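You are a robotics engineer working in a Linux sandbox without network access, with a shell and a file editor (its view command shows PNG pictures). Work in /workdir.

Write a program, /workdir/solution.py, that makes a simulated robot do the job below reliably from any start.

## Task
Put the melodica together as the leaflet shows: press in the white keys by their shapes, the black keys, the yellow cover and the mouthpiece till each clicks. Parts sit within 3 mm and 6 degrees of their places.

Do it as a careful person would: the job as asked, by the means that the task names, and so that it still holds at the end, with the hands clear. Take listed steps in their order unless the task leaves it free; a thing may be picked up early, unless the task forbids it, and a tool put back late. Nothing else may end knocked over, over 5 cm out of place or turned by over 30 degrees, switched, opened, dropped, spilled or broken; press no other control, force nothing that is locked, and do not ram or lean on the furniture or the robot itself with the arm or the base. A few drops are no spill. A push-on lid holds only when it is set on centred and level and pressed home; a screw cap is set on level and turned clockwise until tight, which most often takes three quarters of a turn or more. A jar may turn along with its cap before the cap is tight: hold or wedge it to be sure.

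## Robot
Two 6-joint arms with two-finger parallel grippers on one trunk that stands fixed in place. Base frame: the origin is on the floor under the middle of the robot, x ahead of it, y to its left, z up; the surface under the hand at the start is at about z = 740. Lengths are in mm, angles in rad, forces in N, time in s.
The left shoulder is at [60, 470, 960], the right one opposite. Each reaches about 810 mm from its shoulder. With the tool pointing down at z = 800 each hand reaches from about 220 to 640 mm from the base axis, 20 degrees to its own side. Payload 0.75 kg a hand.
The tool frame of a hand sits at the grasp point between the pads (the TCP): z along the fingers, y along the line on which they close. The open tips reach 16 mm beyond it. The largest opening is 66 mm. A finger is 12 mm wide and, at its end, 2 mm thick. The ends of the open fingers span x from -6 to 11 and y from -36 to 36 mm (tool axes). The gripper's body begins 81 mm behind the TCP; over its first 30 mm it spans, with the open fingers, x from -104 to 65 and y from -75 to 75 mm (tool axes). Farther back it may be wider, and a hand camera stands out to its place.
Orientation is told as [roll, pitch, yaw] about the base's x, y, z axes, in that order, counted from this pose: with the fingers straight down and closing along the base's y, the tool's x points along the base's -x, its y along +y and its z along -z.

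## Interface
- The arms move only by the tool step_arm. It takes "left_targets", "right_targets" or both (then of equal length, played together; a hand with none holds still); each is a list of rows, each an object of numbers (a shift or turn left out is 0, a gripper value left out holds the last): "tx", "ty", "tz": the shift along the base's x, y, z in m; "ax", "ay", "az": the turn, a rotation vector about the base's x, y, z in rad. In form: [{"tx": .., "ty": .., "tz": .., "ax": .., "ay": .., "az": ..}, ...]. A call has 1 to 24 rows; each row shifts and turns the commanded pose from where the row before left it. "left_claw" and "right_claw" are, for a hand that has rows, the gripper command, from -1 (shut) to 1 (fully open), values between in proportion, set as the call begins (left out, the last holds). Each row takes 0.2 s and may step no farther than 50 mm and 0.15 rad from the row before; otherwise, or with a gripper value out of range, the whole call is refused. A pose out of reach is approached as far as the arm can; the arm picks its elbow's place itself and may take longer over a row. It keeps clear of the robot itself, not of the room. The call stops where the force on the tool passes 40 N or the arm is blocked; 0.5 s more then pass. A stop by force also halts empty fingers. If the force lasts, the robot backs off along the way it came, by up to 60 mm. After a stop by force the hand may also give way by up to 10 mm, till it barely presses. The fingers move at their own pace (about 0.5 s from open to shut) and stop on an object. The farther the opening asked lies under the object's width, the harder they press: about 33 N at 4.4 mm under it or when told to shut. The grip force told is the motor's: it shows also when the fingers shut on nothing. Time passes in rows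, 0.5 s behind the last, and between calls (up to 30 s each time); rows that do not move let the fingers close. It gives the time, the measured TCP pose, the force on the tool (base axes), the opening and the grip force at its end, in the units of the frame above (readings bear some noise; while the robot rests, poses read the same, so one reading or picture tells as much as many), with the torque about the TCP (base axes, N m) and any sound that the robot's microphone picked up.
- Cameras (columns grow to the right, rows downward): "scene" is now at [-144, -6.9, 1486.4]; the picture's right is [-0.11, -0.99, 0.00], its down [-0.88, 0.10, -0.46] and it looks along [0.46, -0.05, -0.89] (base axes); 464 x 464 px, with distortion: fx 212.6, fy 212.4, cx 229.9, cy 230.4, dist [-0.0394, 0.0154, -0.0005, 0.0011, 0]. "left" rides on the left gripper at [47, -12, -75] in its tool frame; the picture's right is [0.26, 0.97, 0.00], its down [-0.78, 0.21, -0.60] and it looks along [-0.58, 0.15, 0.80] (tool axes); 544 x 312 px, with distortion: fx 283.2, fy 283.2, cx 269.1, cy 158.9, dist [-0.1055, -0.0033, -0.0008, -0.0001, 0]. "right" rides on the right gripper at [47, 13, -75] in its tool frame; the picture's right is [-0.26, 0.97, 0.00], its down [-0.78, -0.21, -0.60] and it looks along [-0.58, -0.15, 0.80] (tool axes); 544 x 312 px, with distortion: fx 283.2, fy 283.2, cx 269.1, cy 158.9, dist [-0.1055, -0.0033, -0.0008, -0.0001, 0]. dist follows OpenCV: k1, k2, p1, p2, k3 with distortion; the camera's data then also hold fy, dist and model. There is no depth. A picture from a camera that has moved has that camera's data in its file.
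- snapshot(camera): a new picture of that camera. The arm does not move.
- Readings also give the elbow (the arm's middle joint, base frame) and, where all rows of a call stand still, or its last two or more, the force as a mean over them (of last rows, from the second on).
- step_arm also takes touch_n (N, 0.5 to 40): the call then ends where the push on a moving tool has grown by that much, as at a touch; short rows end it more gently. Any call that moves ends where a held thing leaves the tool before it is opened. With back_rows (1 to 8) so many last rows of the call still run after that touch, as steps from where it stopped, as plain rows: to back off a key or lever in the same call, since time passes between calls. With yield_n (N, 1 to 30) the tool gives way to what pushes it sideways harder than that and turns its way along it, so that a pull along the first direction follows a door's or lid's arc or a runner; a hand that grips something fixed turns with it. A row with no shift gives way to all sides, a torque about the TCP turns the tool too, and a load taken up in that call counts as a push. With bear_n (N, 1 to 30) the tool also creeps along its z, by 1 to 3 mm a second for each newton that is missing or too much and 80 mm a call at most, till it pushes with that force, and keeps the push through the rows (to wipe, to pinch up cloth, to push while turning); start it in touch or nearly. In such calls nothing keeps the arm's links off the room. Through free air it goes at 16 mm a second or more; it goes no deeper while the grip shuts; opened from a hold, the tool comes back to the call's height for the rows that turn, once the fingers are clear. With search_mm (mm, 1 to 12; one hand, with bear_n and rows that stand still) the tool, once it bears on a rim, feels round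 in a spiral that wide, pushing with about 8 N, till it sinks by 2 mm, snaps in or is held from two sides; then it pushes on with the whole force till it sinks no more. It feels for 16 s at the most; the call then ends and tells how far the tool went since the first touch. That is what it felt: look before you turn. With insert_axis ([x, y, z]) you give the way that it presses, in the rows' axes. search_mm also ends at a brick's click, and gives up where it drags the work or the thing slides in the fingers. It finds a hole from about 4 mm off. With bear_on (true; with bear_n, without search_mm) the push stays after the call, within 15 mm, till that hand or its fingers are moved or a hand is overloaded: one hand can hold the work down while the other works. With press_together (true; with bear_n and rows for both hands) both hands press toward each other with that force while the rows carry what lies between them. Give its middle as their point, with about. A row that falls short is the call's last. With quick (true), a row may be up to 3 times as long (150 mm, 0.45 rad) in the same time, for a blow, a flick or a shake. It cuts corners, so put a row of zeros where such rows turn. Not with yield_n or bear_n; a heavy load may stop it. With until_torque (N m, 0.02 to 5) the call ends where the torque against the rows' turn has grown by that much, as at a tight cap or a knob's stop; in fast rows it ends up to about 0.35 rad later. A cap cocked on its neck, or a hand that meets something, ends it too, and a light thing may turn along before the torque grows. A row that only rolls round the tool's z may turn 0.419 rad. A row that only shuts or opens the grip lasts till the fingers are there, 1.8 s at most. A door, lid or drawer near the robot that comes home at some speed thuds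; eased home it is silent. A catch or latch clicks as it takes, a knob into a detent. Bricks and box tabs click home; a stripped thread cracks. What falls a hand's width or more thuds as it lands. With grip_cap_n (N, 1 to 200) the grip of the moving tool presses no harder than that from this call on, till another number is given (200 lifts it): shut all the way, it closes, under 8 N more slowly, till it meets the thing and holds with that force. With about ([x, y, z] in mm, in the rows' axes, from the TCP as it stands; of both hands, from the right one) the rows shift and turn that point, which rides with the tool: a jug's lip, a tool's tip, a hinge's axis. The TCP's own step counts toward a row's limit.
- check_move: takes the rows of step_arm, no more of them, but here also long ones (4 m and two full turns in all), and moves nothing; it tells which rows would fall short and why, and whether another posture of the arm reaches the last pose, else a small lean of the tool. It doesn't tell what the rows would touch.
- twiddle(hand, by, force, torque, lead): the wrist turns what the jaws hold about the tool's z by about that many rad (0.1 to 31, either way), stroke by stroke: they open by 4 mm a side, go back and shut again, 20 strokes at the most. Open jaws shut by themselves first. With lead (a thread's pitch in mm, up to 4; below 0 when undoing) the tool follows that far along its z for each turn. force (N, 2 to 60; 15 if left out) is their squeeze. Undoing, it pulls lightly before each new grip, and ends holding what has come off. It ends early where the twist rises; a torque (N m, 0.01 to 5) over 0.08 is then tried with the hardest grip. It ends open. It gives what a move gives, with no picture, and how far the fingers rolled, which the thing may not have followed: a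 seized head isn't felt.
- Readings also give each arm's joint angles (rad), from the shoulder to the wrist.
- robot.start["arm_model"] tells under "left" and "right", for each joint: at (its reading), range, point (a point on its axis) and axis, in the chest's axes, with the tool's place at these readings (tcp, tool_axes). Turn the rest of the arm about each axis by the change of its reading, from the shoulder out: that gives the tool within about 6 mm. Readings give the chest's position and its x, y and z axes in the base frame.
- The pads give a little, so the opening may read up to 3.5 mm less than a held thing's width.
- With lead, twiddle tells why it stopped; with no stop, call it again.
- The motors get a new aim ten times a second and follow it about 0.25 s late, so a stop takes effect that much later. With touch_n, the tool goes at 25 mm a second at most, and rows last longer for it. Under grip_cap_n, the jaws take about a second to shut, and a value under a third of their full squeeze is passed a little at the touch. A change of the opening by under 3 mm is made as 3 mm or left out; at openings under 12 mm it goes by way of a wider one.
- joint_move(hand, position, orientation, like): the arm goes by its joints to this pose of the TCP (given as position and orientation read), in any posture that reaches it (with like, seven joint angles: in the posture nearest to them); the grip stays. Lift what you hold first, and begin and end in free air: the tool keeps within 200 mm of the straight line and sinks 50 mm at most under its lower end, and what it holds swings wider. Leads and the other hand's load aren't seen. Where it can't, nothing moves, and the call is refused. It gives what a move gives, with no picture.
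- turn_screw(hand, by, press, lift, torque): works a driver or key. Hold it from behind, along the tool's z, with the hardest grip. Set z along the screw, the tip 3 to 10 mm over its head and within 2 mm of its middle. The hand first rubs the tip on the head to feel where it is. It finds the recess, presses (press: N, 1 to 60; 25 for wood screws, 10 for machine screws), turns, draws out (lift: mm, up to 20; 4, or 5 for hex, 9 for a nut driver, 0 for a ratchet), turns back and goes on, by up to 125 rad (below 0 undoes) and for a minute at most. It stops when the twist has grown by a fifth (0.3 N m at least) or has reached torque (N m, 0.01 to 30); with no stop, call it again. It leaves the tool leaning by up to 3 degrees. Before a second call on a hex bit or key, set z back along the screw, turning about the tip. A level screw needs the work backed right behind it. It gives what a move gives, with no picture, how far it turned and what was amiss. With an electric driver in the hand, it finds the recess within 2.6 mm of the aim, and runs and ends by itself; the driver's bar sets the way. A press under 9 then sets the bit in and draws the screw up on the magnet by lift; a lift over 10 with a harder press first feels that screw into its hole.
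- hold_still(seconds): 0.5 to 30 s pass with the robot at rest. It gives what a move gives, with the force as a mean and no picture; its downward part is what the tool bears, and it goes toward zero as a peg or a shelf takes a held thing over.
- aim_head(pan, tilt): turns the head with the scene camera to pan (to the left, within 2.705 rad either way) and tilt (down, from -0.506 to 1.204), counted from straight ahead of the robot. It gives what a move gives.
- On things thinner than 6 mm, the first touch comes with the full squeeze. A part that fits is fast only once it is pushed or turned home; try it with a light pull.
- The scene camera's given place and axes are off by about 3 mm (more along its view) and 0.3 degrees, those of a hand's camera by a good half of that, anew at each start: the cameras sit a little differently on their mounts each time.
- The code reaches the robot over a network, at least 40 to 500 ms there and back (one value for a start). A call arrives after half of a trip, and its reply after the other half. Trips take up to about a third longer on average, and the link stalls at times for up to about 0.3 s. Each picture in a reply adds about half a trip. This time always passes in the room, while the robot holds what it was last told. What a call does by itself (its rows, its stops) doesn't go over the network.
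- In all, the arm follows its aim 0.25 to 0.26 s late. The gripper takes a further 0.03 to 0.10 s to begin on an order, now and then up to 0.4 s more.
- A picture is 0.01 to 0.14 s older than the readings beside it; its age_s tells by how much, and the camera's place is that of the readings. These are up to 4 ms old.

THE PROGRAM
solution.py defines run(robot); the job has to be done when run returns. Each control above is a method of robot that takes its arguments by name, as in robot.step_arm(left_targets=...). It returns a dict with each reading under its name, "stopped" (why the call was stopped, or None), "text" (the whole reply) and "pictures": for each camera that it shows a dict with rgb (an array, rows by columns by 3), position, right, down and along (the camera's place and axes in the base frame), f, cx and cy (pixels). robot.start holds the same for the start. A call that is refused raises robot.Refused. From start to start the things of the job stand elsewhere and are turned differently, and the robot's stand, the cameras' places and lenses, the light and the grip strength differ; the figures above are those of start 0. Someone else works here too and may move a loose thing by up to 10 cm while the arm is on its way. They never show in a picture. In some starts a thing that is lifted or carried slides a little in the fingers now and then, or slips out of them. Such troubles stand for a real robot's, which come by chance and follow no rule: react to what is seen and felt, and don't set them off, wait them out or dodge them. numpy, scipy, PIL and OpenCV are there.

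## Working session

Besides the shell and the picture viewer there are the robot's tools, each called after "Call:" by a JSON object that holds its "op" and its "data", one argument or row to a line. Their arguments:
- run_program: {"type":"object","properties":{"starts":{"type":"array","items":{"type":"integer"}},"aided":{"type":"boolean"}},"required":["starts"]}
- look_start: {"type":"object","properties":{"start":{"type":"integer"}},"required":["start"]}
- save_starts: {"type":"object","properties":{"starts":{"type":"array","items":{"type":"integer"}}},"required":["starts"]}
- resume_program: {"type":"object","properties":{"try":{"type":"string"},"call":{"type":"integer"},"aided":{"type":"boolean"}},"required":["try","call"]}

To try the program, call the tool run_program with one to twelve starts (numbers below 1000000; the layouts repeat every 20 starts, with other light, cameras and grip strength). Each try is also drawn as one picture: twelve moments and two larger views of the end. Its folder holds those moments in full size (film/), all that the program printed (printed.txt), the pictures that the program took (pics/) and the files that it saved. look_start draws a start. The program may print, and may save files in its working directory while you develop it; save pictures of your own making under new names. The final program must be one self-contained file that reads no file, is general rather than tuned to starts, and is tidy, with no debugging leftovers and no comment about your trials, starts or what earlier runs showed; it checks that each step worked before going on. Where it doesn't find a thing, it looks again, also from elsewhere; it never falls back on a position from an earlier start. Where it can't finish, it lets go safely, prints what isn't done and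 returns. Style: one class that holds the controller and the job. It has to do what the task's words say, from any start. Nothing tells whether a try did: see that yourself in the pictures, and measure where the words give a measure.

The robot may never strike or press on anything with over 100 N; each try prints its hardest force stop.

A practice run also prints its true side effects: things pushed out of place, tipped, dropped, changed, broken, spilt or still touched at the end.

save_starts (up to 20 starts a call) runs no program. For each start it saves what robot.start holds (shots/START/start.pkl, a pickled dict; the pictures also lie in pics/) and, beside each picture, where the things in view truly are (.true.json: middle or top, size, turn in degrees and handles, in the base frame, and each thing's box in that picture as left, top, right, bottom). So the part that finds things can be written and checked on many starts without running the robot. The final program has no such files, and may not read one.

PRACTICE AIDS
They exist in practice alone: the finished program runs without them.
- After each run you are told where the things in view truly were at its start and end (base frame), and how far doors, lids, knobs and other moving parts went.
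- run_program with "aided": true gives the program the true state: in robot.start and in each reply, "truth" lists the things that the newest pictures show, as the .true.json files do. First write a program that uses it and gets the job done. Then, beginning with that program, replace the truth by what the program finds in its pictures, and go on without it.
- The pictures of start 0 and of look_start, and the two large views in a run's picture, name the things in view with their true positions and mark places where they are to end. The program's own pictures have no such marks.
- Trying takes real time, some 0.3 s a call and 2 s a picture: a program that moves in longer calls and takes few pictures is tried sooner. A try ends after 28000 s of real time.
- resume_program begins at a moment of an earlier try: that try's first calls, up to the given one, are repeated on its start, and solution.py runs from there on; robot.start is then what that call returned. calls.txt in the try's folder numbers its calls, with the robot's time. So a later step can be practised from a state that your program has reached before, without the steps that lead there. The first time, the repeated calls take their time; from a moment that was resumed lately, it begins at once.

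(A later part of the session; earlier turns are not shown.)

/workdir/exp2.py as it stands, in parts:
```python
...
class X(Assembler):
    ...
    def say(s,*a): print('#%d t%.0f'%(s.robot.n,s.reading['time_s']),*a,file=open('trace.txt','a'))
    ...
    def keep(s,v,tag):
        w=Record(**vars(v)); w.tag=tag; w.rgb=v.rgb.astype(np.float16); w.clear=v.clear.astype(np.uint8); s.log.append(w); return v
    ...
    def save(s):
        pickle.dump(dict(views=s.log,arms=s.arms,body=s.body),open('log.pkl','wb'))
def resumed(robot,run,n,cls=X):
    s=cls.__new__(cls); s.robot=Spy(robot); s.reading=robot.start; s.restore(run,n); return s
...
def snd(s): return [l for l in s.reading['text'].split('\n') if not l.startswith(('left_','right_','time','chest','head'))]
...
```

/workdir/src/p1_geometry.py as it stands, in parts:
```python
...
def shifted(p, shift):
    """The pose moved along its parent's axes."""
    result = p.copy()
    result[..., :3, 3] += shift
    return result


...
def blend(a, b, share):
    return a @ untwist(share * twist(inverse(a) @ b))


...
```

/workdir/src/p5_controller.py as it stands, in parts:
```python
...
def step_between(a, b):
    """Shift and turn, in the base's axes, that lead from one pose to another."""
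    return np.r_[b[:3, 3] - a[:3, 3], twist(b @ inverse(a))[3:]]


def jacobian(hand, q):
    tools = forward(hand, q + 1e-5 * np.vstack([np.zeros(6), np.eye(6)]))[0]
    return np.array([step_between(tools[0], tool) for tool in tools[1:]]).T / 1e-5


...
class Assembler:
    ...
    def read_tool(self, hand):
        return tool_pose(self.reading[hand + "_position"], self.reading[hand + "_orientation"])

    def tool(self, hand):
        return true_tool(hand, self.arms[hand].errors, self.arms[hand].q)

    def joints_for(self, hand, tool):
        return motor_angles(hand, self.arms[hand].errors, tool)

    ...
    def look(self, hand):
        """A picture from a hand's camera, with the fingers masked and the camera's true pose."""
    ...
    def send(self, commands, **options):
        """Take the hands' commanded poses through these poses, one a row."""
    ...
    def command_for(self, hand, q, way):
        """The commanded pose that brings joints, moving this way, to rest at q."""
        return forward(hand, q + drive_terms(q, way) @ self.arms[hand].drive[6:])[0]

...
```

```bash
cd /workdir && cat src/p5_controller.py
```

```text
# ---------------------------------------------------------------- the robot's own errors

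# Shift and turn of the arm's foot, joint offsets, and the joints' give per N m.
ERROR_SPREAD = np.r_[5, 5, 0.7, np.array([0.4, 0.4, 0.1, 0.8, 0.7, 0.5, 2.5, 2.5, 2.5]) * DEG,
                     np.array([0.001, 0.03, 0.05, 0.2, 0.2, 0.001]) * DEG]
# Offset of the command, sag per N m, dead band, dead band per N m, and a local remainder.
DRIVE_MEAN = np.r_[np.zeros(6), np.array([0, -0.3, -4, 0, 0, 0, 2.5, 8, 6, 3.5, 3, 2.5, 0, 1.0, 0, 0, 0, 0]) / 1000,
                   np.zeros(6)]
DRIVE_SPREAD = np.r_[[4.0] * 3, [0.012] * 3,
                     np.array([0.01, 1, 3, 5, 5, 0.01, 1.5, 4, 3, 1, 1.5, 1, 0.01, 0.5, 0.5, 0.01, 0.01, 0.01]) / 1000,
                     [0.0015] * 6]
JITTER = np.r_[[0.5] * 3, [0.002] * 3]


def true_tool(hand, errors, q):
    """Where the tool really is when the motors read q."""
    return untwist(errors[:6]) @ forward(hand, q + errors[6:12] + errors[12:] * weight_torque(q))[0]


def motor_angles(hand, errors, tool):
    """What the motors read when the tool really is at these poses."""
    q = backward(hand, inverse(untwist(errors[:6])) @ tool) - errors[6:12]
    return q - errors[12:] * weight_torque(q)


def step_between(a, b):
    """Shift and turn, in the base's axes, that lead from one pose to another."""
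    return np.r_[b[:3, 3] - a[:3, 3], twist(b @ inverse(a))[3:]]


def jacobian(hand, q):
    tools = forward(hand, q + 1e-5 * np.vstack([np.zeros(6), np.eye(6)]))[0]
    return np.array([step_between(tools[0], tool) for tool in tools[1:]]).T / 1e-5


def drive_terms(q, way):
    """Rows that turn the drive model into each joint's lead of command over reading."""
    load = weight_torque(q)
    return np.hstack([np.diag(load), np.diag(way), np.diag(way * np.abs(load)), np.eye(6)])


def solve_least_squares(residual, start, spread, rounds=6):
    """Gauss-Newton with soft outlier weights, and a prior of the given spread about the start."""
    x = np.zeros(len(start))
    for done in range(rounds):
        now = residual(start + x * spread)
        slopes = np.array([residual(start + (x + 1e-3 * axis) * spread) - now
                           for axis in np.eye(len(x))]).T / 1e-3
        weight = 1 / (1 + (now / 3) ** 2) if done > 1 else np.ones(len(now))
        x -= np.linalg.solve(slopes.T @ (slopes * weight[:, None]) + np.eye(len(x)),
                             slopes.T @ (weight * now) + x)
    return start + x * spread


REST = {hand: backward(hand, tool_pose((330, 400 * SIDE[hand], 940))) for hand in HANDS}


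def effort_between(a, b):
    """About how far, in mm, some point of the arm moves from one posture to another."""
    return norm((a - b) * [520, 520, 400, 230, 230, 120], axis=-1)


class Setback(Exception):
    """A step did not work and has to be tried anew."""


class Assembler:
    """Drives both arms and puts the melodica together."""

    def __init__(self, robot):
        self.robot = robot
        self.reading = robot.start
        self.table = 740.0
        self.arms = {}
        for hand in HANDS:
            picture = robot.start["pictures"][hand]
            tool = self.read_tool(hand)
            mount = inverse(tool) @ camera_pose(picture)
            q = backward(hand, tool)
            self.arms[hand] = Record(
                q=q, way=np.zeros(6), errors=np.zeros(len(ERROR_SPREAD)),
                command=forward(hand, q + drive_terms(q, np.zeros(6)) @ DRIVE_MEAN[6:])[0],
                drive=DRIVE_MEAN.copy(), drive_cover=np.diag(DRIVE_SPREAD ** 2),
                told_mount=mount, mount=mount, lens=lens_of(picture), gain=np.full(3, 1 / 255),
                held=None)
        self.body = None
        self.fixtures = list(TRUNK)
        self.dice = np.random.default_rng(0)

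    # ------------------------------------------------------------ readings

    def read_tool(self, hand):
        return tool_pose(self.reading[hand + "_position"], self.reading[hand + "_orientation"])

    def tool(self, hand):
        return true_tool(hand, self.arms[hand].errors, self.arms[hand].q)

    def joints_for(self, hand, tool):
        return motor_angles(hand, self.arms[hand].errors, tool)

    def opening(self, hand):
        return self.reading[hand + "_width"]

    def look(self, hand):
        """A picture from a hand's camera, with the fingers masked and the camera's true pose."""
        arm = self.arms[hand]
        picture = self.robot.snapshot(camera=hand)["pictures"][hand]
        arm.q = backward(hand, camera_pose(picture) @ inverse(arm.told_mount))
        view = Record(rgb=(picture["rgb"] * arm.gain).astype(np.float32), lens=arm.lens,
                      tool=self.tool(hand), q=arm.q, hand=hand, opening=self.opening(hand))
        view.pose = view.tool @ arm.mount
        view.clear = np.zeros(view.rgb.shape[:2], np.float32)
        view.clear[2:-2, 2:-2] = 1 - grown(silhouette(view, finger_solids(view.opening), view.tool), 3)[2:-2, 2:-2]
        return view

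    # ------------------------------------------------------------ driving

    def send(self, commands, **options):
        """Take the hands' commanded poses through these poses, one a row."""
        rows = {}
        for hand, poses in commands.items():
            steps = [step_between(a, b) for a, b in zip([self.arms[hand].command, *poses], poses)]
            rows[hand + "_targets"] = [
                dict(zip(("tx", "ty", "tz", "ax", "ay", "az"), map(float, step / [1e3, 1e3, 1e3, 1, 1, 1])))
                for step in steps]
        self.reading = self.robot.step_arm(**rows, **options)
        for hand, poses in commands.items():
            arm = self.arms[hand]
            arm.command, arm.q = poses[-1], backward(hand, self.read_tool(hand))
            if self.reading["stopped"] or "bear_n" in options:
                self.forget_command(hand)
        return not self.reading["stopped"]

    def forget_command(self, hand):
        """The robot has moved the commanded pose by itself: start again from the reading."""
        arm = self.arms[hand]
        arm.way = np.zeros(6)
        arm.command = self.command_for(hand, arm.q, arm.way)
        arm.drive_cover[:6, :6] += np.diag(DRIVE_SPREAD[:6] ** 2)

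    def command_for(self, hand, q, way):
        """The commanded pose that brings joints, moving this way, to rest at q."""
        return forward(hand, q + drive_terms(q, way) @ self.arms[hand].drive[6:])[0]

    def learn_drive(self, hand, way, travel, doubt):
        """Kalman update of sag and friction from the joints that have just slid to rest."""
        arm = self.arms[hand]
        keep = np.r_[np.ones(24), [np.exp(-travel / 0.3)] * 6]
        arm.drive *= keep
        arm.drive_cover = arm.drive_cover * np.outer(keep, keep) + np.diag(DRIVE_SPREAD ** 2 * (1.0002 - keep ** 2))
        slid = np.abs(way) > 0.99
        rows = np.hstack([np.linalg.inv(jacobian(hand, arm.q)), drive_terms(arm.q, way)])[slid]
        jitter = rows[:, :6] * JITTER
        surprise = (backward(hand, arm.command) - arm.q)[slid] - rows @ arm.drive
        spread = rows @ arm.drive_cover @ rows.T + jitter @ jitter.T + np.eye(len(rows)) * (0.0012 * doubt) ** 2
        gain = arm.drive_cover @ rows.T @ np.linalg.inv(spread)
        limit = 3 * np.sqrt(np.diag(spread))
        arm.drive += gain @ np.clip(surprise, -limit, limit)
        arm.drive_cover -= gain @ rows @ arm.drive_cover
        arm.command = pose(arm.command[:3, 3] - arm.drive[:3],
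                           pose(turn=-arm.drive[3:6])[:3, :3] @ arm.command[:3, :3])
        arm.drive[:6] = 0

    def follow(self, paths, rest=1, free=True, **options):
        """Move the joints through paths, one point a row, making up for sag and friction."""
        count = max(len(path) for path in paths.values()) + rest
        commands, starts, runs = {}, {}, {}
        for hand, path in paths.items():
            arm = self.arms[hand]
            starts[hand], runs[hand], commands[hand] = arm.q, np.zeros(6), []
            for before, q in zip([arm.q, *path], path):
                runs[hand] = np.where(runs[hand] * (q - before) >= 0, runs[hand], 0) + q - before
                arm.way = np.clip(runs[hand] / 0.0015, -1, 1)
                commands[hand].append(self.command_for(hand, q, arm.way))
            commands[hand] += commands[hand][-1:] * (count - len(path))
        commands = self.within_row_limits(commands, 2.9 if options.get("quick") else 1.0)
        count = len(next(iter(commands.values())))
        for rows in np.array_split(np.arange(count), (count + 23) // 24):
            if not self.send({hand: [poses[i] for i in rows] for hand, poses in commands.items()}, **options):
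                return False
        if free:
            for hand in paths:
                moved, way = self.arms[hand].q - starts[hand], self.arms[hand].way
                way = np.where((np.abs(way) < 0.99) & (np.abs(moved) > 0.003) & (np.abs(moved) < 0.02), np.sign(moved), way)
                self.learn_drive(hand, way, norm(moved), 4.0 if options.get("quick") else 1.0)
        return True

    def within_row_limits(self, commands, scale):
        """The same commands, with rows that are too long cut up."""
        result = {hand: [self.arms[hand].command] for hand in commands}
        for poses in zip(*commands.values()):
            gaps = [apart(result[hand][-1], p) for hand, p in zip(commands, poses)]
            pieces = int(max(max(shift / 49, turn / 0.147) for shift, turn in gaps) / scale) + 1
            for hand, p in zip(commands, poses):
                last = result[hand][-1]
                result[hand] += [blend(last, p, (k + 1) / pieces) for k in range(pieces)]
        return {hand: poses[1:] for hand, poses in result.items()}

    def line(self, hand, goal, pace):
        """Joint path that takes the tool straight to a pose, pace mm a row."""
        start = self.tool(hand)
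        shift, turn = apart(start, goal)
        count = int(max(shift, 300 * turn) / pace) + 1
        return self.joints_for(hand, np.array([blend(start, goal, (k + 1) / count) for k in range(count)]))

    def straight(self, hand, goal, pace=12.0, **options):
        return self.follow({hand: self.line(hand, goal, pace)}, **options)

    def timed(self, hand, corners, speed):
        """Rows along a polyline of joint angles, eased in and out."""
        fine = np.vstack([corners[:1]] + [np.linspace(a, b, 21)[1:] for a, b in zip(corners, corners[1:])])
        tools = forward(hand, fine)[0]
        gaps = np.array([apart(a, b) for a, b in zip(tools, tools[1:])])
        effort = np.maximum((gaps / [45, 0.14]).max(1), np.abs(np.diff(fine, axis=0)).max(1) / 0.16)
        done = np.r_[0, np.cumsum(effort + 1e-9)] / speed
        count = int(done[-1]) + 3
        pace = np.minimum(np.minimum(np.arange(1, count + 1) / 2, np.arange(count, 0, -1) ** 2 / 7), 1)
        marks = np.cumsum(pace) / pace.sum() * done[-1]
        return np.array([np.interp(marks, done, column) for column in fine.T]).T

    def grip(self, hand, opening, rows=2, **options):
        claw = float(np.clip(2 * opening / FULL_OPENING - 1, -1, 1))
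        return self.send({hand: [self.arms[hand].command] * rows}, **{hand + "_claw": claw}, **options)

    # ------------------------------------------------------------ paths

    def true_joints(self, hand, q):
        return q + self.arms[hand].errors[6:12]

    def arm_obstacles(self, hand, q=None):
        """An arm, with what it holds, as solids."""
        arm = self.arms[hand]
        q = arm.q if q is None else q
        solids = [placed(one, untwist(arm.errors[:6]))
                  for one in arm_solids(hand, self.true_joints(hand, q), self.opening(hand))]
        if arm.held:
            solids += [placed(one, true_tool(hand, arm.errors, q) @ arm.held.pose)
                       for one in SHAPES[arm.held.kind].solids]
        return solids

    def clutter(self):
        """The layer over the table in which all the low things lie."""
        return [box((0, 1200), (-1000, 1000), (600, self.table + 42))]

    def arm_room(self, hand, q, solids, most=30.0, opening=None):
        """How near the arm and its load come to the solids, or the hand to its forearm."""
        arm = self.arms[hand]
        q = self.true_joints(hand, np.reshape(q, (-1, 6)))
        tools, elbows, wrists = forward(hand, q)
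        points = hand_points(hand, round(self.opening(hand) if opening is None else opening, -1), False)
        if arm.held:
            points = np.vstack([points, carry(arm.held.pose, SHAPES[arm.held.kind].points[::8])])
        forearms = np.tile(np.eye(4), (len(q), 1, 1))
        forearms[:, :3, 2], forearms[:, :3, 3] = unit(wrists - elbows), elbows
        axis = np.outer(np.linspace(0, FOREARM, 11), UP)
        wrist_bend = np.tile(np.eye(4), (len(q), 1, 1))
        wrist_bend[:, :3, :3] = rotations(1, q[:, 4]) @ rotations(2, q[:, 5])
        wrist_bend = pose((0, 0, FOREARM)) @ wrist_bend @ pose((0, 0, HAND_LENGTH))
        return np.minimum.reduce([
            room(untwist(arm.errors[:6]) @ tools, points, solids, most),
            room(forearms, axis, solids, most + FOREARM_RADIUS) - FOREARM_RADIUS,
            room(wrist_bend, points[norm(points[:, :2], axis=1) > 60], [FOREARM_SOLID], most) + 10])

    def route(self, hand, goal, margin=22.0):
        """A short polyline of joint angles that leads to the goal clear of everything."""
        start = self.arms[hand].q
        groups = [self.fixtures + self.arm_obstacles(OTHER[hand]), self.clutter()]
        ends = [self.arm_room(hand, [start, goal], solids) for solids in groups]
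        known = {}

        def clear(i, j):
            if (i, j) not in known:
                q = np.linspace(nodes[i], nodes[j], int(effort_between(nodes[i], nodes[j]) / 14) + 3)
                away = np.array([effort_between(q, start), effort_between(q, goal)]).T
                known[i, j] = all(
                    (self.arm_room(hand, q[part], solids) >= np.minimum((end - 2 + 0.1 * away[part]).min(1), margin)).all()
                    for part in (np.s_[2::5], np.s_[:]) for solids, end in zip(groups, ends))
            return known[i, j]

        nodes = np.array([start, goal])
        if clear(0, 1):
            return nodes
        tools = forward(hand, np.linspace(start, goal, 5))[0]
        for count in (25, 120):
            shifts = self.dice.uniform((-90, -30, 0), (40, 160, 130), (count, 3)) * self.dice.random((count, 1)) \
                * [1, SIDE[hand], 1] * (1 if count < 100 else 2)
            shifts = np.vstack([np.outer((30, 70), UP), shifts])
            between = np.vstack([backward(hand, shifted(tools, shift)) for shift in shifts]
                                + [backward(hand, tools @ pose((0, 0, -60))), REST[hand][None]])
            between = between[joint_room(between) > 0.02]
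            between = between[self.arm_room(hand, between, groups[0] + groups[1]) > margin]
            nodes, known = np.vstack([start, goal, between]), {(0, 1): False}
            lengths = effort_between(nodes[:, None], nodes[None]) + 40
            for _ in range(3 * count):
                total, before = dijkstra(lengths, indices=0, return_predecessors=True)
                if np.isinf(total[1]):
                    break
                path = [1]
                while path[0]:
                    path.insert(0, before[path[0]])
                blocked = next((pair for pair in zip(path, path[1:]) if not clear(*pair)), None)
                if blocked is None:
                    return nodes[path]
                lengths[blocked] = 0
        return None

    def travel(self, hand, tool):
        """Take a hand to a pose through free air."""
        goal = self.joints_for(hand, tool)
        corners = self.route(hand, goal) if joint_room(goal) > 0 else None
        if corners is None:
            raise Setback("no way for the %s hand" % hand)
        if not self.follow({hand: self.timed(hand, corners, 1.6)}, quick=True):
            raise Setback("the %s hand was stopped on its way" % hand)

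    # ------------------------------------------------------------ calibration

    def looking_at(self, hand, target, distance, turns):
        """Tool poses, of the given rotations, that have the target in the camera's middle."""
        tools = np.tile(np.eye(4), (len(turns), 1, 1))
        tools[:, :3, :3] = turns
        aim = carry(self.arms[hand].mount, np.multiply.outer(distance, [0, -0.12, 1]))
        tools[:, :3, 3] = target - np.einsum("nij,nj->ni", turns, np.broadcast_to(aim, (len(turns), 3)))
        return tools

    def fit_mount(self, hand, views):
        """Where the camera sits on the hand, from the outline of its own fingers."""
        arm = self.arms[hand]
        fingers = inverse(arm.told_mount)
        prior = stiffness(2.5, 0.4)
        shapes = [shape_of(finger_blades(view.opening), 2.5) for view in views]
        for reach in (22, 16, 10, 6, 3, 2, 2):
            information, pull = prior.copy(), -prior @ twist(arm.told_mount @ fingers)
            for view, shape in zip(views, shapes):
                bare = Record(rgb=view.rgb, lens=arm.lens, pose=np.eye(4), clear=np.ones_like(view.clear))
                found = edge_equations(bare, shape, fingers, reach, "dark")
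                trust = found.weight * (found.edges.points[:, 2] > -28) / len(views) * 8 \
                    / (1 + (found.offset / (0.4 * reach)) ** 2) ** 2
                information += found.rows.T @ (found.rows * trust[:, None])
                pull += found.rows.T @ (trust * found.offset)
            fingers = fingers @ untwist(np.linalg.solve(information, pull))
        arm.mount = inverse(fingers)

    def fit_lens(self, hand, matches):
        """Focal length and centre of a hand's camera, from its pictures of the holes."""
        arm = self.arms[hand]

        def residual(change):
            lens = arm.lens + np.r_[change[0], change, np.zeros(4)]
            gaps = []
            for match in matches:
                match.relative, match.information = fit_points(lens, match.relative, match.points, match.pixels)
                gaps.append((project(lens, carry(match.relative, match.points)) - match.pixels).ravel())
            return np.concatenate(gaps) / 0.2

        change = solve_least_squares(residual, np.zeros(3), np.full(3, 1.5), 3)
        residual(change)
        arm.lens = arm.lens + np.r_[change[0], change, np.zeros(4)]

    def fit_arms(self, matches):
        """Both arms' errors and the body's pose, from how the cameras saw the hole plate."""
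        size = len(ERROR_SPREAD)
        whiten = {hand: [np.linalg.cholesky(np.linalg.inv(
            0.04 * np.linalg.inv(match.information) + np.linalg.inv(stiffness(0.2, 0.05)))).T
            for match in matches[hand]] for hand in HANDS}

        def residual(x):
            body, gaps = flat_pose(*x[-4:]), []
            for k, hand in enumerate(HANDS):
                errors, nudge = np.split(x[k * (size + 6):(k + 1) * (size + 6)], [size])
                cameras = true_tool(hand, errors, np.array([match.q for match in matches[hand]])) \
                    @ untwist(nudge) @ self.arms[hand].mount
                gaps += [w @ twist(inverse(camera @ match.relative) @ body)
                         for w, camera, match in zip(whiten[hand], cameras, matches[hand])]
            return np.concatenate(gaps)

        spread = np.r_[np.tile(np.r_[ERROR_SPREAD, [0.4] * 3, [0.15 * DEG] * 3], 2), 10, 10, 0.5, 0.1]
        start = np.r_[np.zeros(len(spread) - 4), self.body[:3, 3], yaw_of(self.body)]
        x = solve_least_squares(residual, start, spread)
        for k, hand in enumerate(HANDS):
            arm = self.arms[hand]
            arm.errors, nudge = np.split(x[k * (size + 6):(k + 1) * (size + 6)], [size])
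            arm.fingers = untwist(nudge)
            arm.mount = untwist(nudge) @ arm.mount
        self.body = flat_pose(*x[-4:])
        self.table = x[-2]
        return np.sqrt(np.mean(residual(x) ** 2))
```

```bash
cd /workdir && cat dev.py exp2.py solution.py show.py sheet.py
```

```text
import glob,pickle,json,time,sys
for f in sorted(glob.glob('/workdir/src/p*.py')): exec(compile(open(f).read(),f,'exec'))
from sheet import sheet
np.set_printoptions(precision=2,suppress=True,linewidth=200)
def mkview(pic,p=None):
    rgb=pic['rgb'].astype(np.float32)/255
    clear=np.zeros(rgb.shape[:2],np.float32); clear[3:-3,3:-3]=1
    return Record(rgb=rgb,lens=lens_of(pic),pose=camera_pose(pic) if p is None else p,clear=clear)
def draw(view,items,sc=2,crop=None,screens=()):
    im=cv2.resize(np.clip(view.rgb*255,0,255).astype(np.uint8)[:,:,::-1],None,fx=sc,fy=sc,interpolation=cv2.INTER_CUBIC)
    allp=[]
    for k,(shape,p) in enumerate(items):
        e=visible_edges(view,shape,p,True,screens); allp.append(e.pixels)
        for u in (e.pixels+.5)*sc-.5: cv2.circle(im,tuple(np.round(u*16).astype(int)),16,[(0,0,255),(255,0,255),(255,0,0),(0,255,255)][k%4],-1,cv2.LINE_AA,4)
    if crop:
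        u=np.vstack(allp)*sc; c=(u.min(0)+u.max(0))/2 if len(u) else np.array(im.shape[1::-1])/2
        im=cv2.getRectSubPix(im,crop,tuple(map(float,np.round(c))))
    return im
def fit_dims(make,dims,obs,groups,tone,reaches=(8,6,4,3,2,2,2),dsig=3.0,keep=None):
    """obs: list of (view,group,key,screens); groups: list of [pose,prior]; make(dims,key)->shape"""
    names=list(dims); x=np.array([dims[k] for k in names],float); x0=x.copy(); n=len(x); g0=[g[0].copy() for g in groups]
    for reach in reaches:
        cache={};A=[];b=[];w=[]
        for view,g,key in obs:
            if key not in cache:
                s=make(dict(zip(names,x)),key); D=[]
                for k in range(n):
                    y=x.copy();y[k]+=.002; s2=make(dict(zip(names,y)),key)
                    d,j=cKDTree(s2.points).query(s.points); D.append((s2.points[j]-s.points)/.002*(d<.02)[:,None])
                cache[key]=s,np.array(D),cKDTree(s.points)
            s,D,tr=cache[key]; e=edge_equations(view,s,groups[g][0],reach,tone)
            if not len(e.offset): continue
            j=tr.query(e.edges.points)[1]; r=np.zeros((len(j),n+6*len(groups)))
            r[:,:n]=np.einsum('knc,nc->nk',D[:,j],e.edges.slope); r[:,n+6*g:n+6*g+6]=e.rows
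            A.append(r);b.append(e.offset);w.append(e.weight*(keep(e.edges.points) if keep else 1))
        A=np.vstack(A);b=np.concatenate(b);w=np.concatenate(w)
        from scipy.linalg import block_diag
        P=block_diag(np.eye(n)/dsig**2,*[g[1] for g in groups]); dr=np.r_[x-x0,np.concatenate([twist(inverse(a)@g[0]) for a,g in zip(g0,groups)])]
        st=np.zeros(len(P))
        for sc in np.maximum(reach*np.array([.6,.4,.25,.2]),.4):
            t=w/(1+((b-A@st)/sc)**2)**2/max(sc,.6)**2; H=P+A.T@(A*t[:,None]); st=np.linalg.solve(H,A.T@(t*b)-P@dr)
        x+=st[:n]
        for k,g in enumerate(groups): g[0]=g[0]@untwist(st[n+6*k:n+6*k+6])
    r=(b-A@st)[w>.3]; sd=np.sqrt(np.diag(np.linalg.inv(H)))
    print('n',len(r),'mad',np.median(abs(r)).round(3),' '.join('%s=%.2f(%.2f)'%t for t in zip(names,x,sd)))
    return dict(zip(names,x))
from dev import *
U=np.array([1,1,1,57.3,57.3,57.3])
class Spy:
    def __init__(s,r): s.r=r; s.start=r.start; s.Refused=r.Refused; s.f=open('texts.txt','w'); s.n=0
    def __getattr__(s,k):
        def f(**kw):
            o=getattr(s.r,k)(**kw); s.n+=1; s.last=o
            if 'truth' in o and o['truth']: s.truth=o['truth']
            s.f.write('#%d %s %s\n%s\n'%(s.n,k,{a:(len(b) if 'targets' in a else b) for a,b in kw.items()},o['text'] if k!='snapshot' else '')); s.f.flush(); return o
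        return f
class X(Assembler):
    log=[]
    def __init__(s,robot):
        super().__init__(Spy(robot))
    def say(s,*a): print('#%d t%.0f'%(s.robot.n,s.reading['time_s']),*a,file=open('trace.txt','a'))
    def fixed0(s,leaf=(622,-20,740,.01),wall=-612):
        s.fixtures+=[placed(LEAFLET.solids[0],flat_pose(*leaf)),box((-300,1200),(-1200,wall),(0,2000))]
    def jm(s,h,T):
        t=time.process_time(); s.travel(h,T); s.say('jm',h,step_between(T,s.tool(h))*U,'cpu %.2f'%(time.process_time()-t))
    def home(s,h): s.jm(h,forward(h,REST[h])[0])
    def views(s,h,c,dist,n,elev=-.3,low=None,N=4000,spread=.8):
        turns=Rotation.from_euler('xyz',s.dice.uniform(-1,1,(N,3))*[spread,spread,3.14]).as_matrix()@FINGERS_DOWN
        T=s.looking_at(h,np.array(c,float),s.dice.uniform(*np.broadcast_to(dist,2),N),turns); q=s.joints_for(h,T); cam=T@s.arms[h].mount
        ok=np.flatnonzero((joint_room(q)>.1)&(cam[:,2,2]<elev))
        ok=ok[s.arm_room(h,q[ok],s.fixtures+s.arm_obstacles(OTHER[h])+(s.clutter() if low is None else [box((0,1000),(-900,900),(0,low-20))]))>20]
        return T[ok],q[ok],cam[ok,:3,2]
    def calib(s):
        b=[t for t in s.robot.start['truth'] if 'body' in t['name']][0]
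        s.body=flat_pose(*b['centre'][:2],740,b['yaw']*DEG)
        s.home('left'); M={}
        for h in('right','left'):
            T,q,_=s.views(h,s.body[:3,3]+[0,0,25],(170,330),0,-.72)
            ch=[int(np.argmin(norm(q-s.arms[h].q,axis=1)))]; w=np.array([3,2,1.5,1,1,.6])
            while len(ch)<9: ch.append(int(np.argmax(norm((q[:,None]-q[ch])*w,axis=2).min(1))))
            ch.sort(key=lambda i:q[i,5]*SIDE[h]); M[h]=[];V=[]
            for k,i in enumerate(ch):
                s.jm(h,T[i]); q0=s.arms[h].q; v=s.look(h); m=match_holes(v,dark_spots(v),s.body,60); V.append(v); s.say('settle',(v.q-q0)*1000)
                if m: m.q=v.q; M[h].append(m)
                else: print('no match')
            s.grip(h,25,3); V.append(s.look(h)); V.append(V[-1]); V.append(V[-1]); s.grip(h,66)
            s.fit_lens(h,M[h]); s.fit_mount(h,V); s.home(h)
        s.M=M
        print('rms',s.fit_arms(M),s.body[:3,3],yaw_of(s.body)/DEG)
    def orbit(s,h,tag,c,dist,n,zmin=800,elev=-.3):
        T,q,d=s.views(h,c,dist,n,elev,zmin)
        if not len(T): print('no view',tag); return
        ch=[int(np.argmin(d[:,2]))]
        while len(ch)<n: ch.append(int(np.argmax(norm(d[:,None]-d[ch],axis=2).min(1))))
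        ch.sort(key=lambda i:q[i,5])
        for i in ch:
            try: s.jm(h,T[i]); s.keep(s.look(h),tag)
            except Setback as e: print(tag,e,s.reading['stopped'])
    def keep(s,v,tag):
        w=Record(**vars(v)); w.tag=tag; w.rgb=v.rgb.astype(np.float16); w.clear=v.clear.astype(np.uint8); s.log.append(w); return v
    def mark(s):
        pickle.dump({k:v for k,v in vars(s).items() if k not in('robot','reading')},open('state%d.pkl'%s.robot.n,'wb')); print('mark',s.robot.n)
    def restore(s,run,n):
        vars(s).update(pickle.load(open(f'/workdir/runs/{run}/state{n}.pkl','rb'))); s.robot.n=n
    def save(s):
        pickle.dump(dict(views=s.log,arms=s.arms,body=s.body),open('log.pkl','wb'))
def resumed(robot,run,n,cls=X):
    s=cls.__new__(cls); s.robot=Spy(robot); s.reading=robot.start; s.restore(run,n); return s
def load(run):
    d=pickle.load(open(f'/workdir/runs/{run}/log.pkl','rb'))
    for v in d['views']: v.rgb=v.rgb.astype(np.float32); v.clear=v.clear.astype(np.float32)
    return d
def im(v): return np.clip(v.rgb*255,0,255).astype(np.uint8)[:,:,::-1]
def G(at,tilt=0,flip=False,axis=0):
    "tool pose in part frame; camera on the part's -y side unless flip; tilt>0 leans the hand to -y"
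    R=pose(turn=(tilt*DEG,0,0))@pose(turn=np.array([[0,-1,0],[-1,0,0],[0,0,-1.]]).T)@pose(turn=(0,0,np.pi*flip))
    return pose(at)@R@pose(-TIP)
def snd(s): return [l for l in s.reading['text'].split('\n') if not l.startswith(('left_','right_','time','chest','head'))]
def info(s,h): return 'F%s w%.1f g%.0f %s'%(np.array(s.reading[h+'_ft_force']),s.opening(h),s.reading[h+'_finger_force'],snd(s))
def seebody(s,v,screens=()):
    m=match_holes(v,dark_spots(v),s.body,12); pr=stiffness((3,3,.5),(.15,.15,2)); p=s.body
    if m: p=v.pose@m.relative; pr=fit_points(v.lens,m.relative,m.points,m.pixels)[1]*10
    return fit_edges([v],BODY,p,pr,'any',(4,2,2),screens).pose
def pick(s,h,kind,p,g,op=34):
    sh=SHAPES[kind]; s.jm(h,shifted(p@g,[0,0,70])); v=s.look(h); f=fit_edges([v],sh,p,stiffness((4,4,1),(1,1,4)),TONES[kind]); p=f.pose
    s.straight(h,shifted(p@g,[0,0,22]),**{h+'_claw':op/33-1}); v2=s.keep(s.look(h),'pre'); f=fit_edges([v,v2],sh,p,stiffness(2,2),TONES[kind]); p=f.pose; s.say('key',f.share,twist(p)*U)
    s.straight(h,p@g,6); s.say('at',twist(inverse(p@g)@s.tool(h))*U,info(s,h))
    s.grip(h,0,4); v=s.keep(s.look(h),'grip'); s.say('grip',info(s,h)); held=inverse(s.tool(h))@p
    s.straight(h,shifted(s.tool(h),[0,0,70])); v=s.keep(s.look(h),'lift'); f=fit_edges([v],sh,v.tool@held,stiffness(2,3),TONES[kind],(14,8,5,3,2,2))
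    s.arms[h].held=Record(kind=kind,pose=inverse(v.tool)@f.pose); s.say('held',f.share,f.count,twist(inverse(held)@s.arms[h].held.pose)*U,np.sqrt(np.diag(np.linalg.inv(f.information)))*U,info(s,h))
def measure(s,h,seat,tag='',both=True):
    a=s.arms[h]; sh=SHAPES[a.held.kind]; out=[]
    for c in (h,OTHER[h])[:1+both]:
        v=s.keep(s.look(c),tag); p=s.tool(h)@a.held.pose
        f=fit_edges([v],sh,p,stiffness(1,1.5),TONES[a.held.kind],(6,3,2,2),[placed(o,s.body) for o in BODY.solids]+([] if c==h else s.arm_obstacles(h)[:4]))
        b=seebody(s,v,[placed(o,f.pose) for o in sh.solids]); out.append(inverse(b@seat)@f.pose); s.log[-1].fits=[(a.held.kind,f.pose),('body',b)]
        s.say(' ',tag,c,'key-seat',twist(out[-1])*U,'sh %.2f'%f.share,'slip',twist(inverse(p)@f.pose)*U,'body',(twist(inverse(s.body)@b)*U)[[0,1,2,5]])
    return out
def servo(s,h,seat,off,tol=.5,n=8,e=None):
    for k in range(n):
        e=measure(s,h,seat,'servo',False)[0]; d=twist(inverse(off)@e)
        if norm(d[:2])+36*abs(d[5])<tol+.2 and abs(d[2])<2: break
        s.straight(h,s.body@seat@off@inverse(e)@inverse(s.body@seat)@s.tool(h),4)
    s.body=s.log[-1].fits[1][1]; s.body=flat_pose(*s.body[:2,3],s.table,yaw_of(s.body))
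import sys; sys.path.insert(0,'/workdir')
from exp2 import *
K=np.array([50,265,227,78,37,10.4])
def force(s,h,q,F):
    d=jacobian(h,q)[:3].T/1000@F/K; return s.command_for(h,q+d,np.zeros(6))
def run(robot):
    s=resumed(robot,'013_start0',179); h='left'; o='right'; a=s.arms[h]; seat=SOCKET
    try:
        H=s.body@pose((135+4.75+6,-18,23),(0,0,np.pi/2))@G((0,0,0),10,True)
        s.straight(o,shifted(s.tool(o),[0,0,30]),5,free=False); s.grip(o,40,1); s.jm(o,shifted(H,[0,0,40])); s.straight(o,H,5); s.keep(s.look(o),'back'); s.mark()
        ax=s.body[:3,0]; T={k:s.tool(k) for k in HANDS}; bias=0
        for f in (2,4,6,9,12,15,18,21,24,27):
            C={}
            for k,F in ((h,ax*(f-bias)-2*UP),(o,-ax*(f+bias)-.1*f*UP)):
                t=T[k].copy(); t[:2,3]=s.tool(k)[:2,3]; c=force(s,k,s.joints_for(k,t),F); C[k]=[blend(s.arms[k].command,c,x) for x in (.33,.66,1,1,1)]
            s.send(C); d={k:np.kron(np.eye(2),s.body[:3,:3].T)@step_between(T[k],s.tool(k)) for k in HANDS}; bias=.3*(d[o][0]+3)
            s.say(f,s.reading['left_ft_force']@s.body[:3,:3],s.reading['right_ft_force']@s.body[:3,:3],[x for x in snd(s) if 'allow' not in x],d[h]*U,d[o]*U)
            done='snap' in s.reading['text'] or s.reading['stopped']
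            s.keep(s.look(h),'push')
            if done: break
    finally: s.save()
from exp2 import *
import os
run=sorted(os.listdir('runs'))[-1] if sys.argv[1]=='-' else sys.argv[1]
V=load(run)['views']; idx=eval(sys.argv[2]) if len(sys.argv)>2 else range(len(V)); cols=int(sys.argv[3]) if len(sys.argv)>3 else 3
S=dict(SHAPES,body=BODY)
sheet([draw(V[i],[(S[k],p) for k,p in getattr(V[i],'fits',[])]) for i in idx],'v/b1.png',cols,1.65/cols,['%d %s'%(i,V[i].tag) for i in idx])
import sys,cv2,numpy as np
def sheet(files,out,cols=3,sc=1.0,labels=None):
    ims=[]
    for i,f in enumerate(files):
        im=cv2.imread(f) if isinstance(f,str) else f.copy()
        im=cv2.resize(im,None,fx=sc,fy=sc,interpolation=cv2.INTER_CUBIC)
        t=labels[i] if labels else (f.split('/')[-1][:-4] if isinstance(f,str) else str(i))
        cv2.putText(im,t,(5,16),0,0.5,(0,0,255),1); ims.append(im)
    H=max(i.shape[0] for i in ims);W=max(i.shape[1] for i in ims)
    rows=(len(ims)+cols-1)//cols
    o=np.zeros((rows*H,cols*W,3),np.uint8)
    for k,im in enumerate(ims): o[k//cols*H:k//cols*H+im.shape[0],k%cols*W:k%cols*W+im.shape[1]]=im
    cv2.imwrite(out,o)
if __name__=='__main__': sheet(sys.argv[4:],sys.argv[1],int(sys.argv[2]),float(sys.argv[3]))
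```

View /workdir/start0/pics/000_scene.png

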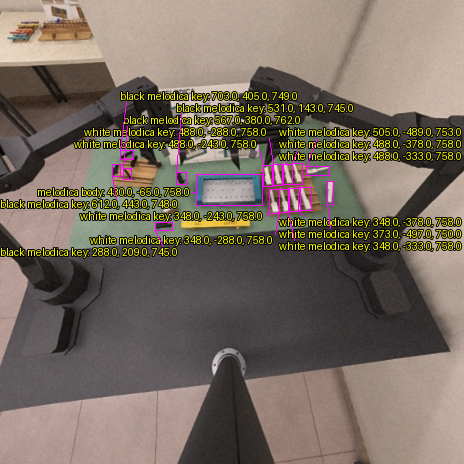

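```bash
cd /workdir && cat runs/014_start0/trace.txt; ls runs runs/014_start0 shots/0 shots/0/pics; cat shots/0/pics/*scene.true.json | head -c 3500
```

```text
#182 t202 jm right [ 0.96 -0.99  0.32 -0.4  -0.02  0.26] cpu 0.08
#185 t207 2 [ 4.18  6.49 -1.8 ] [ 3.67 -3.97 -3.  ] [] [ 2.42 -0.86  0.13  0.28 -0.32 -0.09] [-2.21 -2.31  0.44 -0.14 -0.09  0.09]
#187 t208 4 [-10.74  -5.82   0.2 ] [ 3.59  3.24 -1.2 ] [] [ 2.95 -1.22  0.14  0.35 -0.22  0.31] [-2.59 -1.54  0.34 -0.02 -0.02 -0.21]
#189 t210 6 [-19.07 -13.18   1.  ] [ 5.64  4.08 -1.3 ] [] [ 5.35 -2.38  0.64  0.46 -0.38 -0.1 ] [-3.82 -2.    0.58  0.43 -0.2  -0.01]
#191 t212 9 [-23.05  -9.14   0.4 ] [11.82  1.58  0.5 ] [] [ 5.86 -1.95  0.67  0.69 -0.38 -0.1 ] [-4.2  -2.24  0.67  0.38 -0.08  0.01]
#193 t214 12 [-23.33  -7.85   2.6 ] [15.37  1.01  0.5 ] [] [ 6.92 -0.81  0.79  0.99 -0.59 -0.22] [-3.94 -1.92  0.68  0.44 -0.08 -0.29]
#195 t215 15 [-28.41  -8.39   1.9 ] [22.1  -2.25  2.  ] [] [ 8.01  1.17  0.51  1.15 -0.57 -0.61] [-3.64 -0.78  0.4   0.66 -0.19 -0.44]
#197 t217 18 [ 3.5   4.74 -1.4 ] [-2.22  3.26 -1.3 ] ['stops so far: 1, the hardest at 40 N', 'stopped in row 3 (left hand): the force on the tool passed its limit at 40 N (the readings are from after the stop); the commanded pose is now the measured one'] [ 8.84  2.72  0.64  1.43 -0.55 -0.9 ] [-3.16  0.47  0.43  1.   -0.31 -0.5 ]
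runs:
002_start1
003_start0
004_start1
004_start17
005_start1
006_start0
007_start0
008_start0
009_start0
010_start0
011_start0
012_start0
013_start0
014_start0

runs/014_start0:
calls.txt
film
film.png
log.pkl
pics
printed.txt
solution.py
state184.pkl
texts.txt
trace.txt

shots/0:
pics
start.pkl

shots/0/pics:
000_left.json
000_left.png
000_left.true.json
000_right.json
000_right.png
000_right.true.json
000_scene.json
000_scene.png
000_scene.true.json
{"time_s": 0.0, "things": [{"name": "melodica body", "centre": [430.0, -65.0, 758.0], "size": [270.0, 133.0, 37.0], "yaw": -94.0, "tilt": 0, "foot_top_z": [740.0, 776.0], "box": [196, 174, 262, 205]}, {"name": "white melodica key", "centre": [348.0, -378.0, 758.0], "size": [20.0, 112.0, 21.0], "yaw": -90.0, "tilt": 0, "foot_top_z": [748.0, 769.0], "box": [298, 187, 311, 210]}, {"name": "white melodica key", "centre": [348.0, -243.0, 758.0], "size": [20.0, 112.0, 21.0], "yaw": -90.0, "tilt": 0, "foot_top_z": [748.0, 769.0], "box": [269, 189, 279, 213]}, {"name": "white melodica key", "centre": [488.0, -333.0, 758.0], "size": [20.0, 112.0, 21.0], "yaw": -90.0, "tilt": 0, "foot_top_z": [748.0, 769.0], "box": [283, 164, 292, 184]}, {"name": "white melodica key", "centre": [373.0, -497.0, 750.0], "size": [20.0, 112.0, 21.0], "yaw": 67.0, "tilt": 0, "foot_top_z": [740.0, 761.0], "box": [327, 181, 333, 204]}, {"name": "white melodica key", "centre": [348.0, -288.0, 758.0], "size": [20.0, 112.0, 21.0], "yaw": -90.0, "tilt": 0, "foot_top_z": [748.0, 769.0], "box": [279, 189, 289, 212]}, {"name": "white melodica key", "centre": [488.0, -378.0, 758.0], "size": [20.0, 112.0, 21.0], "yaw": -90.0, "tilt": 0, "foot_top_z": [748.0, 769.0], "box": [292, 163, 302, 184]}, {"name": "white melodica key", "centre": [488.0, -243.0, 758.0], "size":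 [20.0, 112.0, 21.0], "yaw": -90.0, "tilt": 0, "foot_top_z": [748.0, 769.0], "box": [263, 165, 272, 186]}, {"name": "white melodica key", "centre": [348.0, -333.0, 758.0], "size": [20.0, 112.0, 21.0], "yaw": -90.0, "tilt": 0, "foot_top_z": [748.0, 769.0], "box": [288, 188, 300, 211]}, {"name": "white melodica key", "centre": [505.0, -489.0, 753.0], "size": [20.0, 112.0, 21.0], "yaw": 12.0, "tilt": 177, "foot_top_z": [740.0, 767.0], "box": [306, 166, 329, 175]}, {"name": "white melodica key", "centre": [488.0, -288.0, 758.0], "size": [20.0, 112.0, 21.0], "yaw": -90.0, "tilt": 0, "foot_top_z": [748.0, 769.0], "box": [273, 164, 282, 185]}, {"name": "black melodica key", "centre": [612.0, 443.0, 748.0], "size": [10.0, 66.0, 30.0], "yaw": 76.0, "tilt": 99, "foot_top_z": [739.0, 757.0], "box": [112, 164, 120, 176]}, {"name": "black melodica key", "centre": [567.0, 380.0, 762.0], "size": [10.0, 66.0, 30.0], "yaw": -58.0, "tilt": 8, "foot_top_z": [744.0, 781.0], "box": [123, 168, 131, 179]}, {"name": "black melodica key", "centre": [288.0, 209.0, 745.0], "size": [10.0, 66.0, 30.0], "yaw": 2.0, "tilt": 90, "foot_top_z": [740.0, 750.0], "box": [155, 222, 172, 230]}, {"name": "black melodica key", "centre": [531.0, 143.0, 745.0], "size": [10.0, 66.0, 30.0], "yaw": 113.0, "tilt": 90, "foot_top_z": [740.0, 750.0], "box": [176, 172, 186, 184]}, {"name": "black melodica key", "centre": [703.0, 405.0, 749.0], "size": [10.0, 66.0, 30.0], "yaw": 40.0, "tilt": 107, "foot_top_z": [740.0, 758.0], "box": [120, 150, 133, 159]}]}
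```

```bash
cd /workdir && cat > solution.py <<'E'
import sys; sys.path.insert(0,'/workdir')
from exp2 import *
def tr(s): return [(t['name'][-5:],t['centre'],t['yaw'],t['tilt']) for t in s.robot.truth if 'body' in t['name'] or 'mouthpiece' in t['name']]
def run(robot):
    s=resumed(robot,'014_start0',184); h='left'; o='right'; a=s.arms[h]; seat=SOCKET
    try:
        ax=s.body[:3,0]; T={k:s.tool(k) for k in HANDS}
        for f in (5,10,15,20,25):
            mid=(s.read_tool(h)-s.read_tool(o))[:3,3]/2
            s.send({k:[s.arms[k].command]*12 for k in HANDS},bear_n=f,press_together=True,about=list(map(float,mid)))
            d={k:np.kron(np.eye(2),s.body[:3,:3].T)@step_between(T[k],s.tool(k)) for k in HANDS}
            s.keep(s.look(h),'push')
            s.say(f,s.reading['left_ft_force']@s.body[:3,:3],s.reading['right_ft_force']@s.body[:3,:3],[x for x in snd(s) if 'allow' not in x],d[h]*U,d[o]*U,tr(s))
            done='snap' in s.reading['text'] or s.reading['stopped']
            if done: break
    finally: s.save()
E
tail -5 runs/014_start0/calls.txt; grep -n "mark" runs/014_start0/printed.txt
```

```text
194 213.8 s snapshot
195 215.4 s step_arm
196 215.5 s snapshot
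197 216.7 s step_arm
198 216.8 s snapshot
1:mark 184
```

Call:
{"op": "resume_program", "data": {
  "try": "014_start0",
  "call": 184,
  "aided": true
}}

```text
start 0: the program ran to its end; ended at 219 s after 10 calls; force stops 1, the hardest at 40 N; side effects: melodica mouthpiece is still touched; melodica body is still touched; picture: runs/015_start0/film.png
truly, at the start (base frame, mm): melodica body middle [430.0, -65.0, 758.0], turned -94.0 degrees; white melodica key middle [348.0, -378.0, 758.0], turned -90.0 degrees; white melodica key middle [348.0, -243.0, 758.0], turned -90.0 degrees; white melodica key middle [488.0, -333.0, 758.0], turned -90.0 degrees; white melodica key middle [373.0, -497.0, 750.0], turned 67.0 degrees; white melodica key middle [348.0, -288.0, 758.0], turned -90.0 degrees; white melodica key middle [488.0, -378.0, 758.0], turned -90.0 degrees; white melodica key middle [488.0, -243.0, 758.0], turned -90.0 degrees; white melodica key middle [348.0, -333.0, 758.0], turned -90.0 degrees; white melodica key middle [505.0, -489.0, 753.0], turned 12.0 degrees; white melodica key middle [488.0, -288.0, 758.0], turned -90.0 degrees; black melodica key middle [612.0, 443.0, 748.0], turned 76.0 degrees; black melodica key middle [567.0, 380.0, 762.0], turned -58.0 degrees; black melodica key middle [288.0, 209.0, 745.0], turned 2.0 degrees; black melodica key middle [531.0, 143.0, 745.0], turned 113.0 degrees; black melodica key middle [703.0, 405.0, 749.0], turned 40.0 degrees
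truly, at the end (base frame, mm): melodica body middle [456.0, -70.0, 758.0], turned -97.0 degrees; white melodica key middle [348.0, -378.0, 758.0], turned -90.0 degrees; white melodica key middle [348.0, -243.0, 758.0], turned -90.0 degrees; white melodica key middle [488.0, -333.0, 758.0], turned -90.0 degrees; white melodica key middle [373.0, -497.0, 750.0], turned 67.0 degrees; white melodica key middle [348.0, -288.0, 758.0], turned -90.0 degrees; white melodica key middle [488.0, -378.0, 758.0], turned -90.0 degrees; white melodica key middle [444.0, -101.0, 774.0], turned -97.0 degrees; white melodica key middle [348.0, -333.0, 758.0], turned -90.0 degrees; white melodica key middle [505.0, -489.0, 753.0], turned 12.0 degrees; white melodica key middle [488.0, -288.0, 758.0], turned -90.0 degrees; black melodica key middle [288.0, 209.0, 745.0], turned 2.0 degrees; black melodica key middle [531.0, 143.0, 745.0], turned 113.0 degrees; black melodica key middle [703.0, 405.0, 749.0], turned 40.0 degrees; hinge cover middle [269.0, 1.0, 753.0], turned -94.0 degrees; mouthpiece middle [454.0, 90.0, 760.0], turned -175.0 degrees
```

```bash
cd /workdir && cat runs/015_start0/trace.txt
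```

```text
#186 t208 5 [-16.97 -13.14   5.8 ] [12.55 -9.5   5.2 ] [] [ 5.74  4.74 -0.21  0.29  0.37  0.68] [-0.76  0.03 -4.45 -0.47 -0.74 -1.23] [(' body', [432.0, -72.0, 758.0], -95.0, 0), ('piece', [425.0, 90.0, 760.0], 171.0, 91)]
#188 t211 10 [-22.52 -15.61   6.5 ] [ 17.09 -10.     6.6 ] [] [ 7.32 12.21 -0.16  0.3   0.89  1.45] [-3.29  5.11 -5.45 -0.52 -1.08 -1.82] [(' body', [438.0, -70.0, 758.0], -96.0, 0), ('piece', [432.0, 88.0, 759.0], 168.0, 91)]
#190 t214 15 [-25.89 -14.73   7.9 ] [ 23.87 -10.95   8.9 ] [] [ 6.13 20.71  0.02  0.32  1.59  0.85] [-4.52 10.3  -6.43 -0.58 -1.64 -2.58] [(' body', [445.0, -70.0, 758.0], -96.0, 0), ('piece', [441.0, 89.0, 760.0], 174.0, 90)]
#192 t217 20 [-32.65 -18.59  11.2 ] [ 28.39 -11.06  11.4 ] [] [ 5.07 28.61  0.08  0.3   2.18  1.28] [-5.53 15.48 -6.22 -0.64 -1.93 -3.23] [(' body', [452.0, -70.0, 758.0], -97.0, 0), ('piece', [449.0, 90.0, 760.0], -179.0, 90)]
#194 t219 25 [10.02 10.68  1.9 ] [-4.54  6.62 -1.7 ] ['stops so far: 1, the hardest at 40 N', 'stopped in row 3 (left hand): the force on the tool passed its limit at 40 N (the readings are from after the stop); the commanded pose is now the measured one'] [ 4.57 33.1   0.32  0.4   2.45  0.98] [-6.05 17.18 -6.91 -0.59 -2.21 -3.54] [(' body', [456.0, -70.0, 758.0], -97.0, 0), ('piece', [454.0, 90.0, 760.0], -175.0, 89)]
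```

```bash
cd /workdir && cat > solution.py <<'E'
import sys; sys.path.insert(0,'/workdir')
from exp2 import *
K=np.array([50,265,227,78,37,10.4])
def tr(s): return [(t['name'][-5:],t['centre'],t['yaw'],t['tilt']) for t in s.robot.truth if 'body' in t['name'] or 'mouthpiece' in t['name']]
def run(robot):
    s=resumed(robot,'014_start0',184); h='left'; o='right'; a=s.arms[h]; seat=SOCKET
    try:
        ax=s.body[:3,0]; T={k:s.tool(k) for k in HANDS}; bias=0; trim={k:np.zeros(6) for k in HANDS}
        for f in (2,4,6,8,10,12,14,16,18,20,22,24,26,28,30,32):
            C={}; want={}
            for k,F in ((h,ax*(f-bias)-1*UP),(o,-ax*(f+bias)-.1*f*UP)):
                t=shifted(T[k],ax*(ax@(s.tool(k)-T[k])[:3,3])); q=s.joints_for(k,t); J=jacobian(k,q)/np.array([1e3,1e3,1e3,1,1,1])[:,None]
                want[k]=q+J[:3].T@F/K,J
                c=s.command_for(k,want[k][0]+trim[k],np.zeros(6)); C[k]=[blend(s.arms[k].command,c,x) for x in (.5,1,1,1)]
            s.send(C); d={k:np.kron(np.eye(2),s.body[:3,:3].T)@step_between(T[k],s.tool(k)) for k in HANDS}; bias=.3*(d[o][0]+5)
            for k in HANDS:
                q,J=want[k]; lead=-J.T@np.r_[s.reading[k+'_ft_force'],s.reading[k+'_wrist_torque']]/K
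                trim[k]+=.7*(q-s.arms[k].q-lead)
            s.keep(s.look(h),'push')
            s.say(f,s.reading['left_ft_force']@s.body[:3,:3],s.reading['right_ft_force']@s.body[:3,:3],[x for x in snd(s) if 'allow' not in x],d[h]*U,d[o]*U,tr(s),trim[h]*1000)
            done='snap' in s.reading['text'] or s.reading['stopped']
            if done: break
    finally: s.save()
E
```

```text
(no output)
```

Call:
{"op": "resume_program", "data": {
  "try": "014_start0",
  "call": 184,
  "aided": true
}}

```text
start 0: the program ran to its end; ended at 224 s after 24 calls; force stops 0; side effects: melodica mouthpiece is still touched; picture: runs/016_start0/film.png
truly, at the start (base frame, mm): melodica body middle [430.0, -65.0, 758.0], turned -94.0 degrees; white melodica key middle [348.0, -378.0, 758.0], turned -90.0 degrees; white melodica key middle [348.0, -243.0, 758.0], turned -90.0 degrees; white melodica key middle [488.0, -333.0, 758.0], turned -90.0 degrees; white melodica key middle [373.0, -497.0, 750.0], turned 67.0 degrees; white melodica key middle [348.0, -288.0, 758.0], turned -90.0 degrees; white melodica key middle [488.0, -378.0, 758.0], turned -90.0 degrees; white melodica key middle [488.0, -243.0, 758.0], turned -90.0 degrees; white melodica key middle [348.0, -333.0, 758.0], turned -90.0 degrees; white melodica key middle [505.0, -489.0, 753.0], turned 12.0 degrees; white melodica key middle [488.0, -288.0, 758.0], turned -90.0 degrees; black melodica key middle [612.0, 443.0, 748.0], turned 76.0 degrees; black melodica key middle [567.0, 380.0, 762.0], turned -58.0 degrees; black melodica key middle [288.0, 209.0, 745.0], turned 2.0 degrees; black melodica key middle [531.0, 143.0, 745.0], turned 113.0 degrees; black melodica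 key middle [703.0, 405.0, 749.0], turned 40.0 degrees
truly, at the end (base frame, mm): melodica body middle [424.0, -65.0, 758.0], turned -93.0 degrees; white melodica key middle [348.0, -378.0, 758.0], turned -90.0 degrees; white melodica key middle [348.0, -243.0, 758.0], turned -90.0 degrees; white melodica key middle [488.0, -333.0, 758.0], turned -90.0 degrees; white melodica key middle [373.0, -497.0, 750.0], turned 67.0 degrees; white melodica key middle [348.0, -288.0, 758.0], turned -90.0 degrees; white melodica key middle [488.0, -378.0, 758.0], turned -90.0 degrees; white melodica key middle [415.0, -97.0, 774.0], turned -93.0 degrees; white melodica key middle [348.0, -333.0, 758.0], turned -90.0 degrees; white melodica key middle [505.0, -489.0, 753.0], turned 12.0 degrees; white melodica key middle [488.0, -288.0, 758.0], turned -90.0 degrees; black melodica key middle [288.0, 209.0, 745.0], turned 2.0 degrees; black melodica key middle [531.0, 143.0, 745.0], turned 113.0 degrees; black melodica key middle [703.0, 405.0, 749.0], turned 40.0 degrees; hinge cover middle [269.0, 1.0, 753.0], turned -94.0 degrees; mouthpiece middle [413.0, 92.0, 760.0], turned 179.0 degrees
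```

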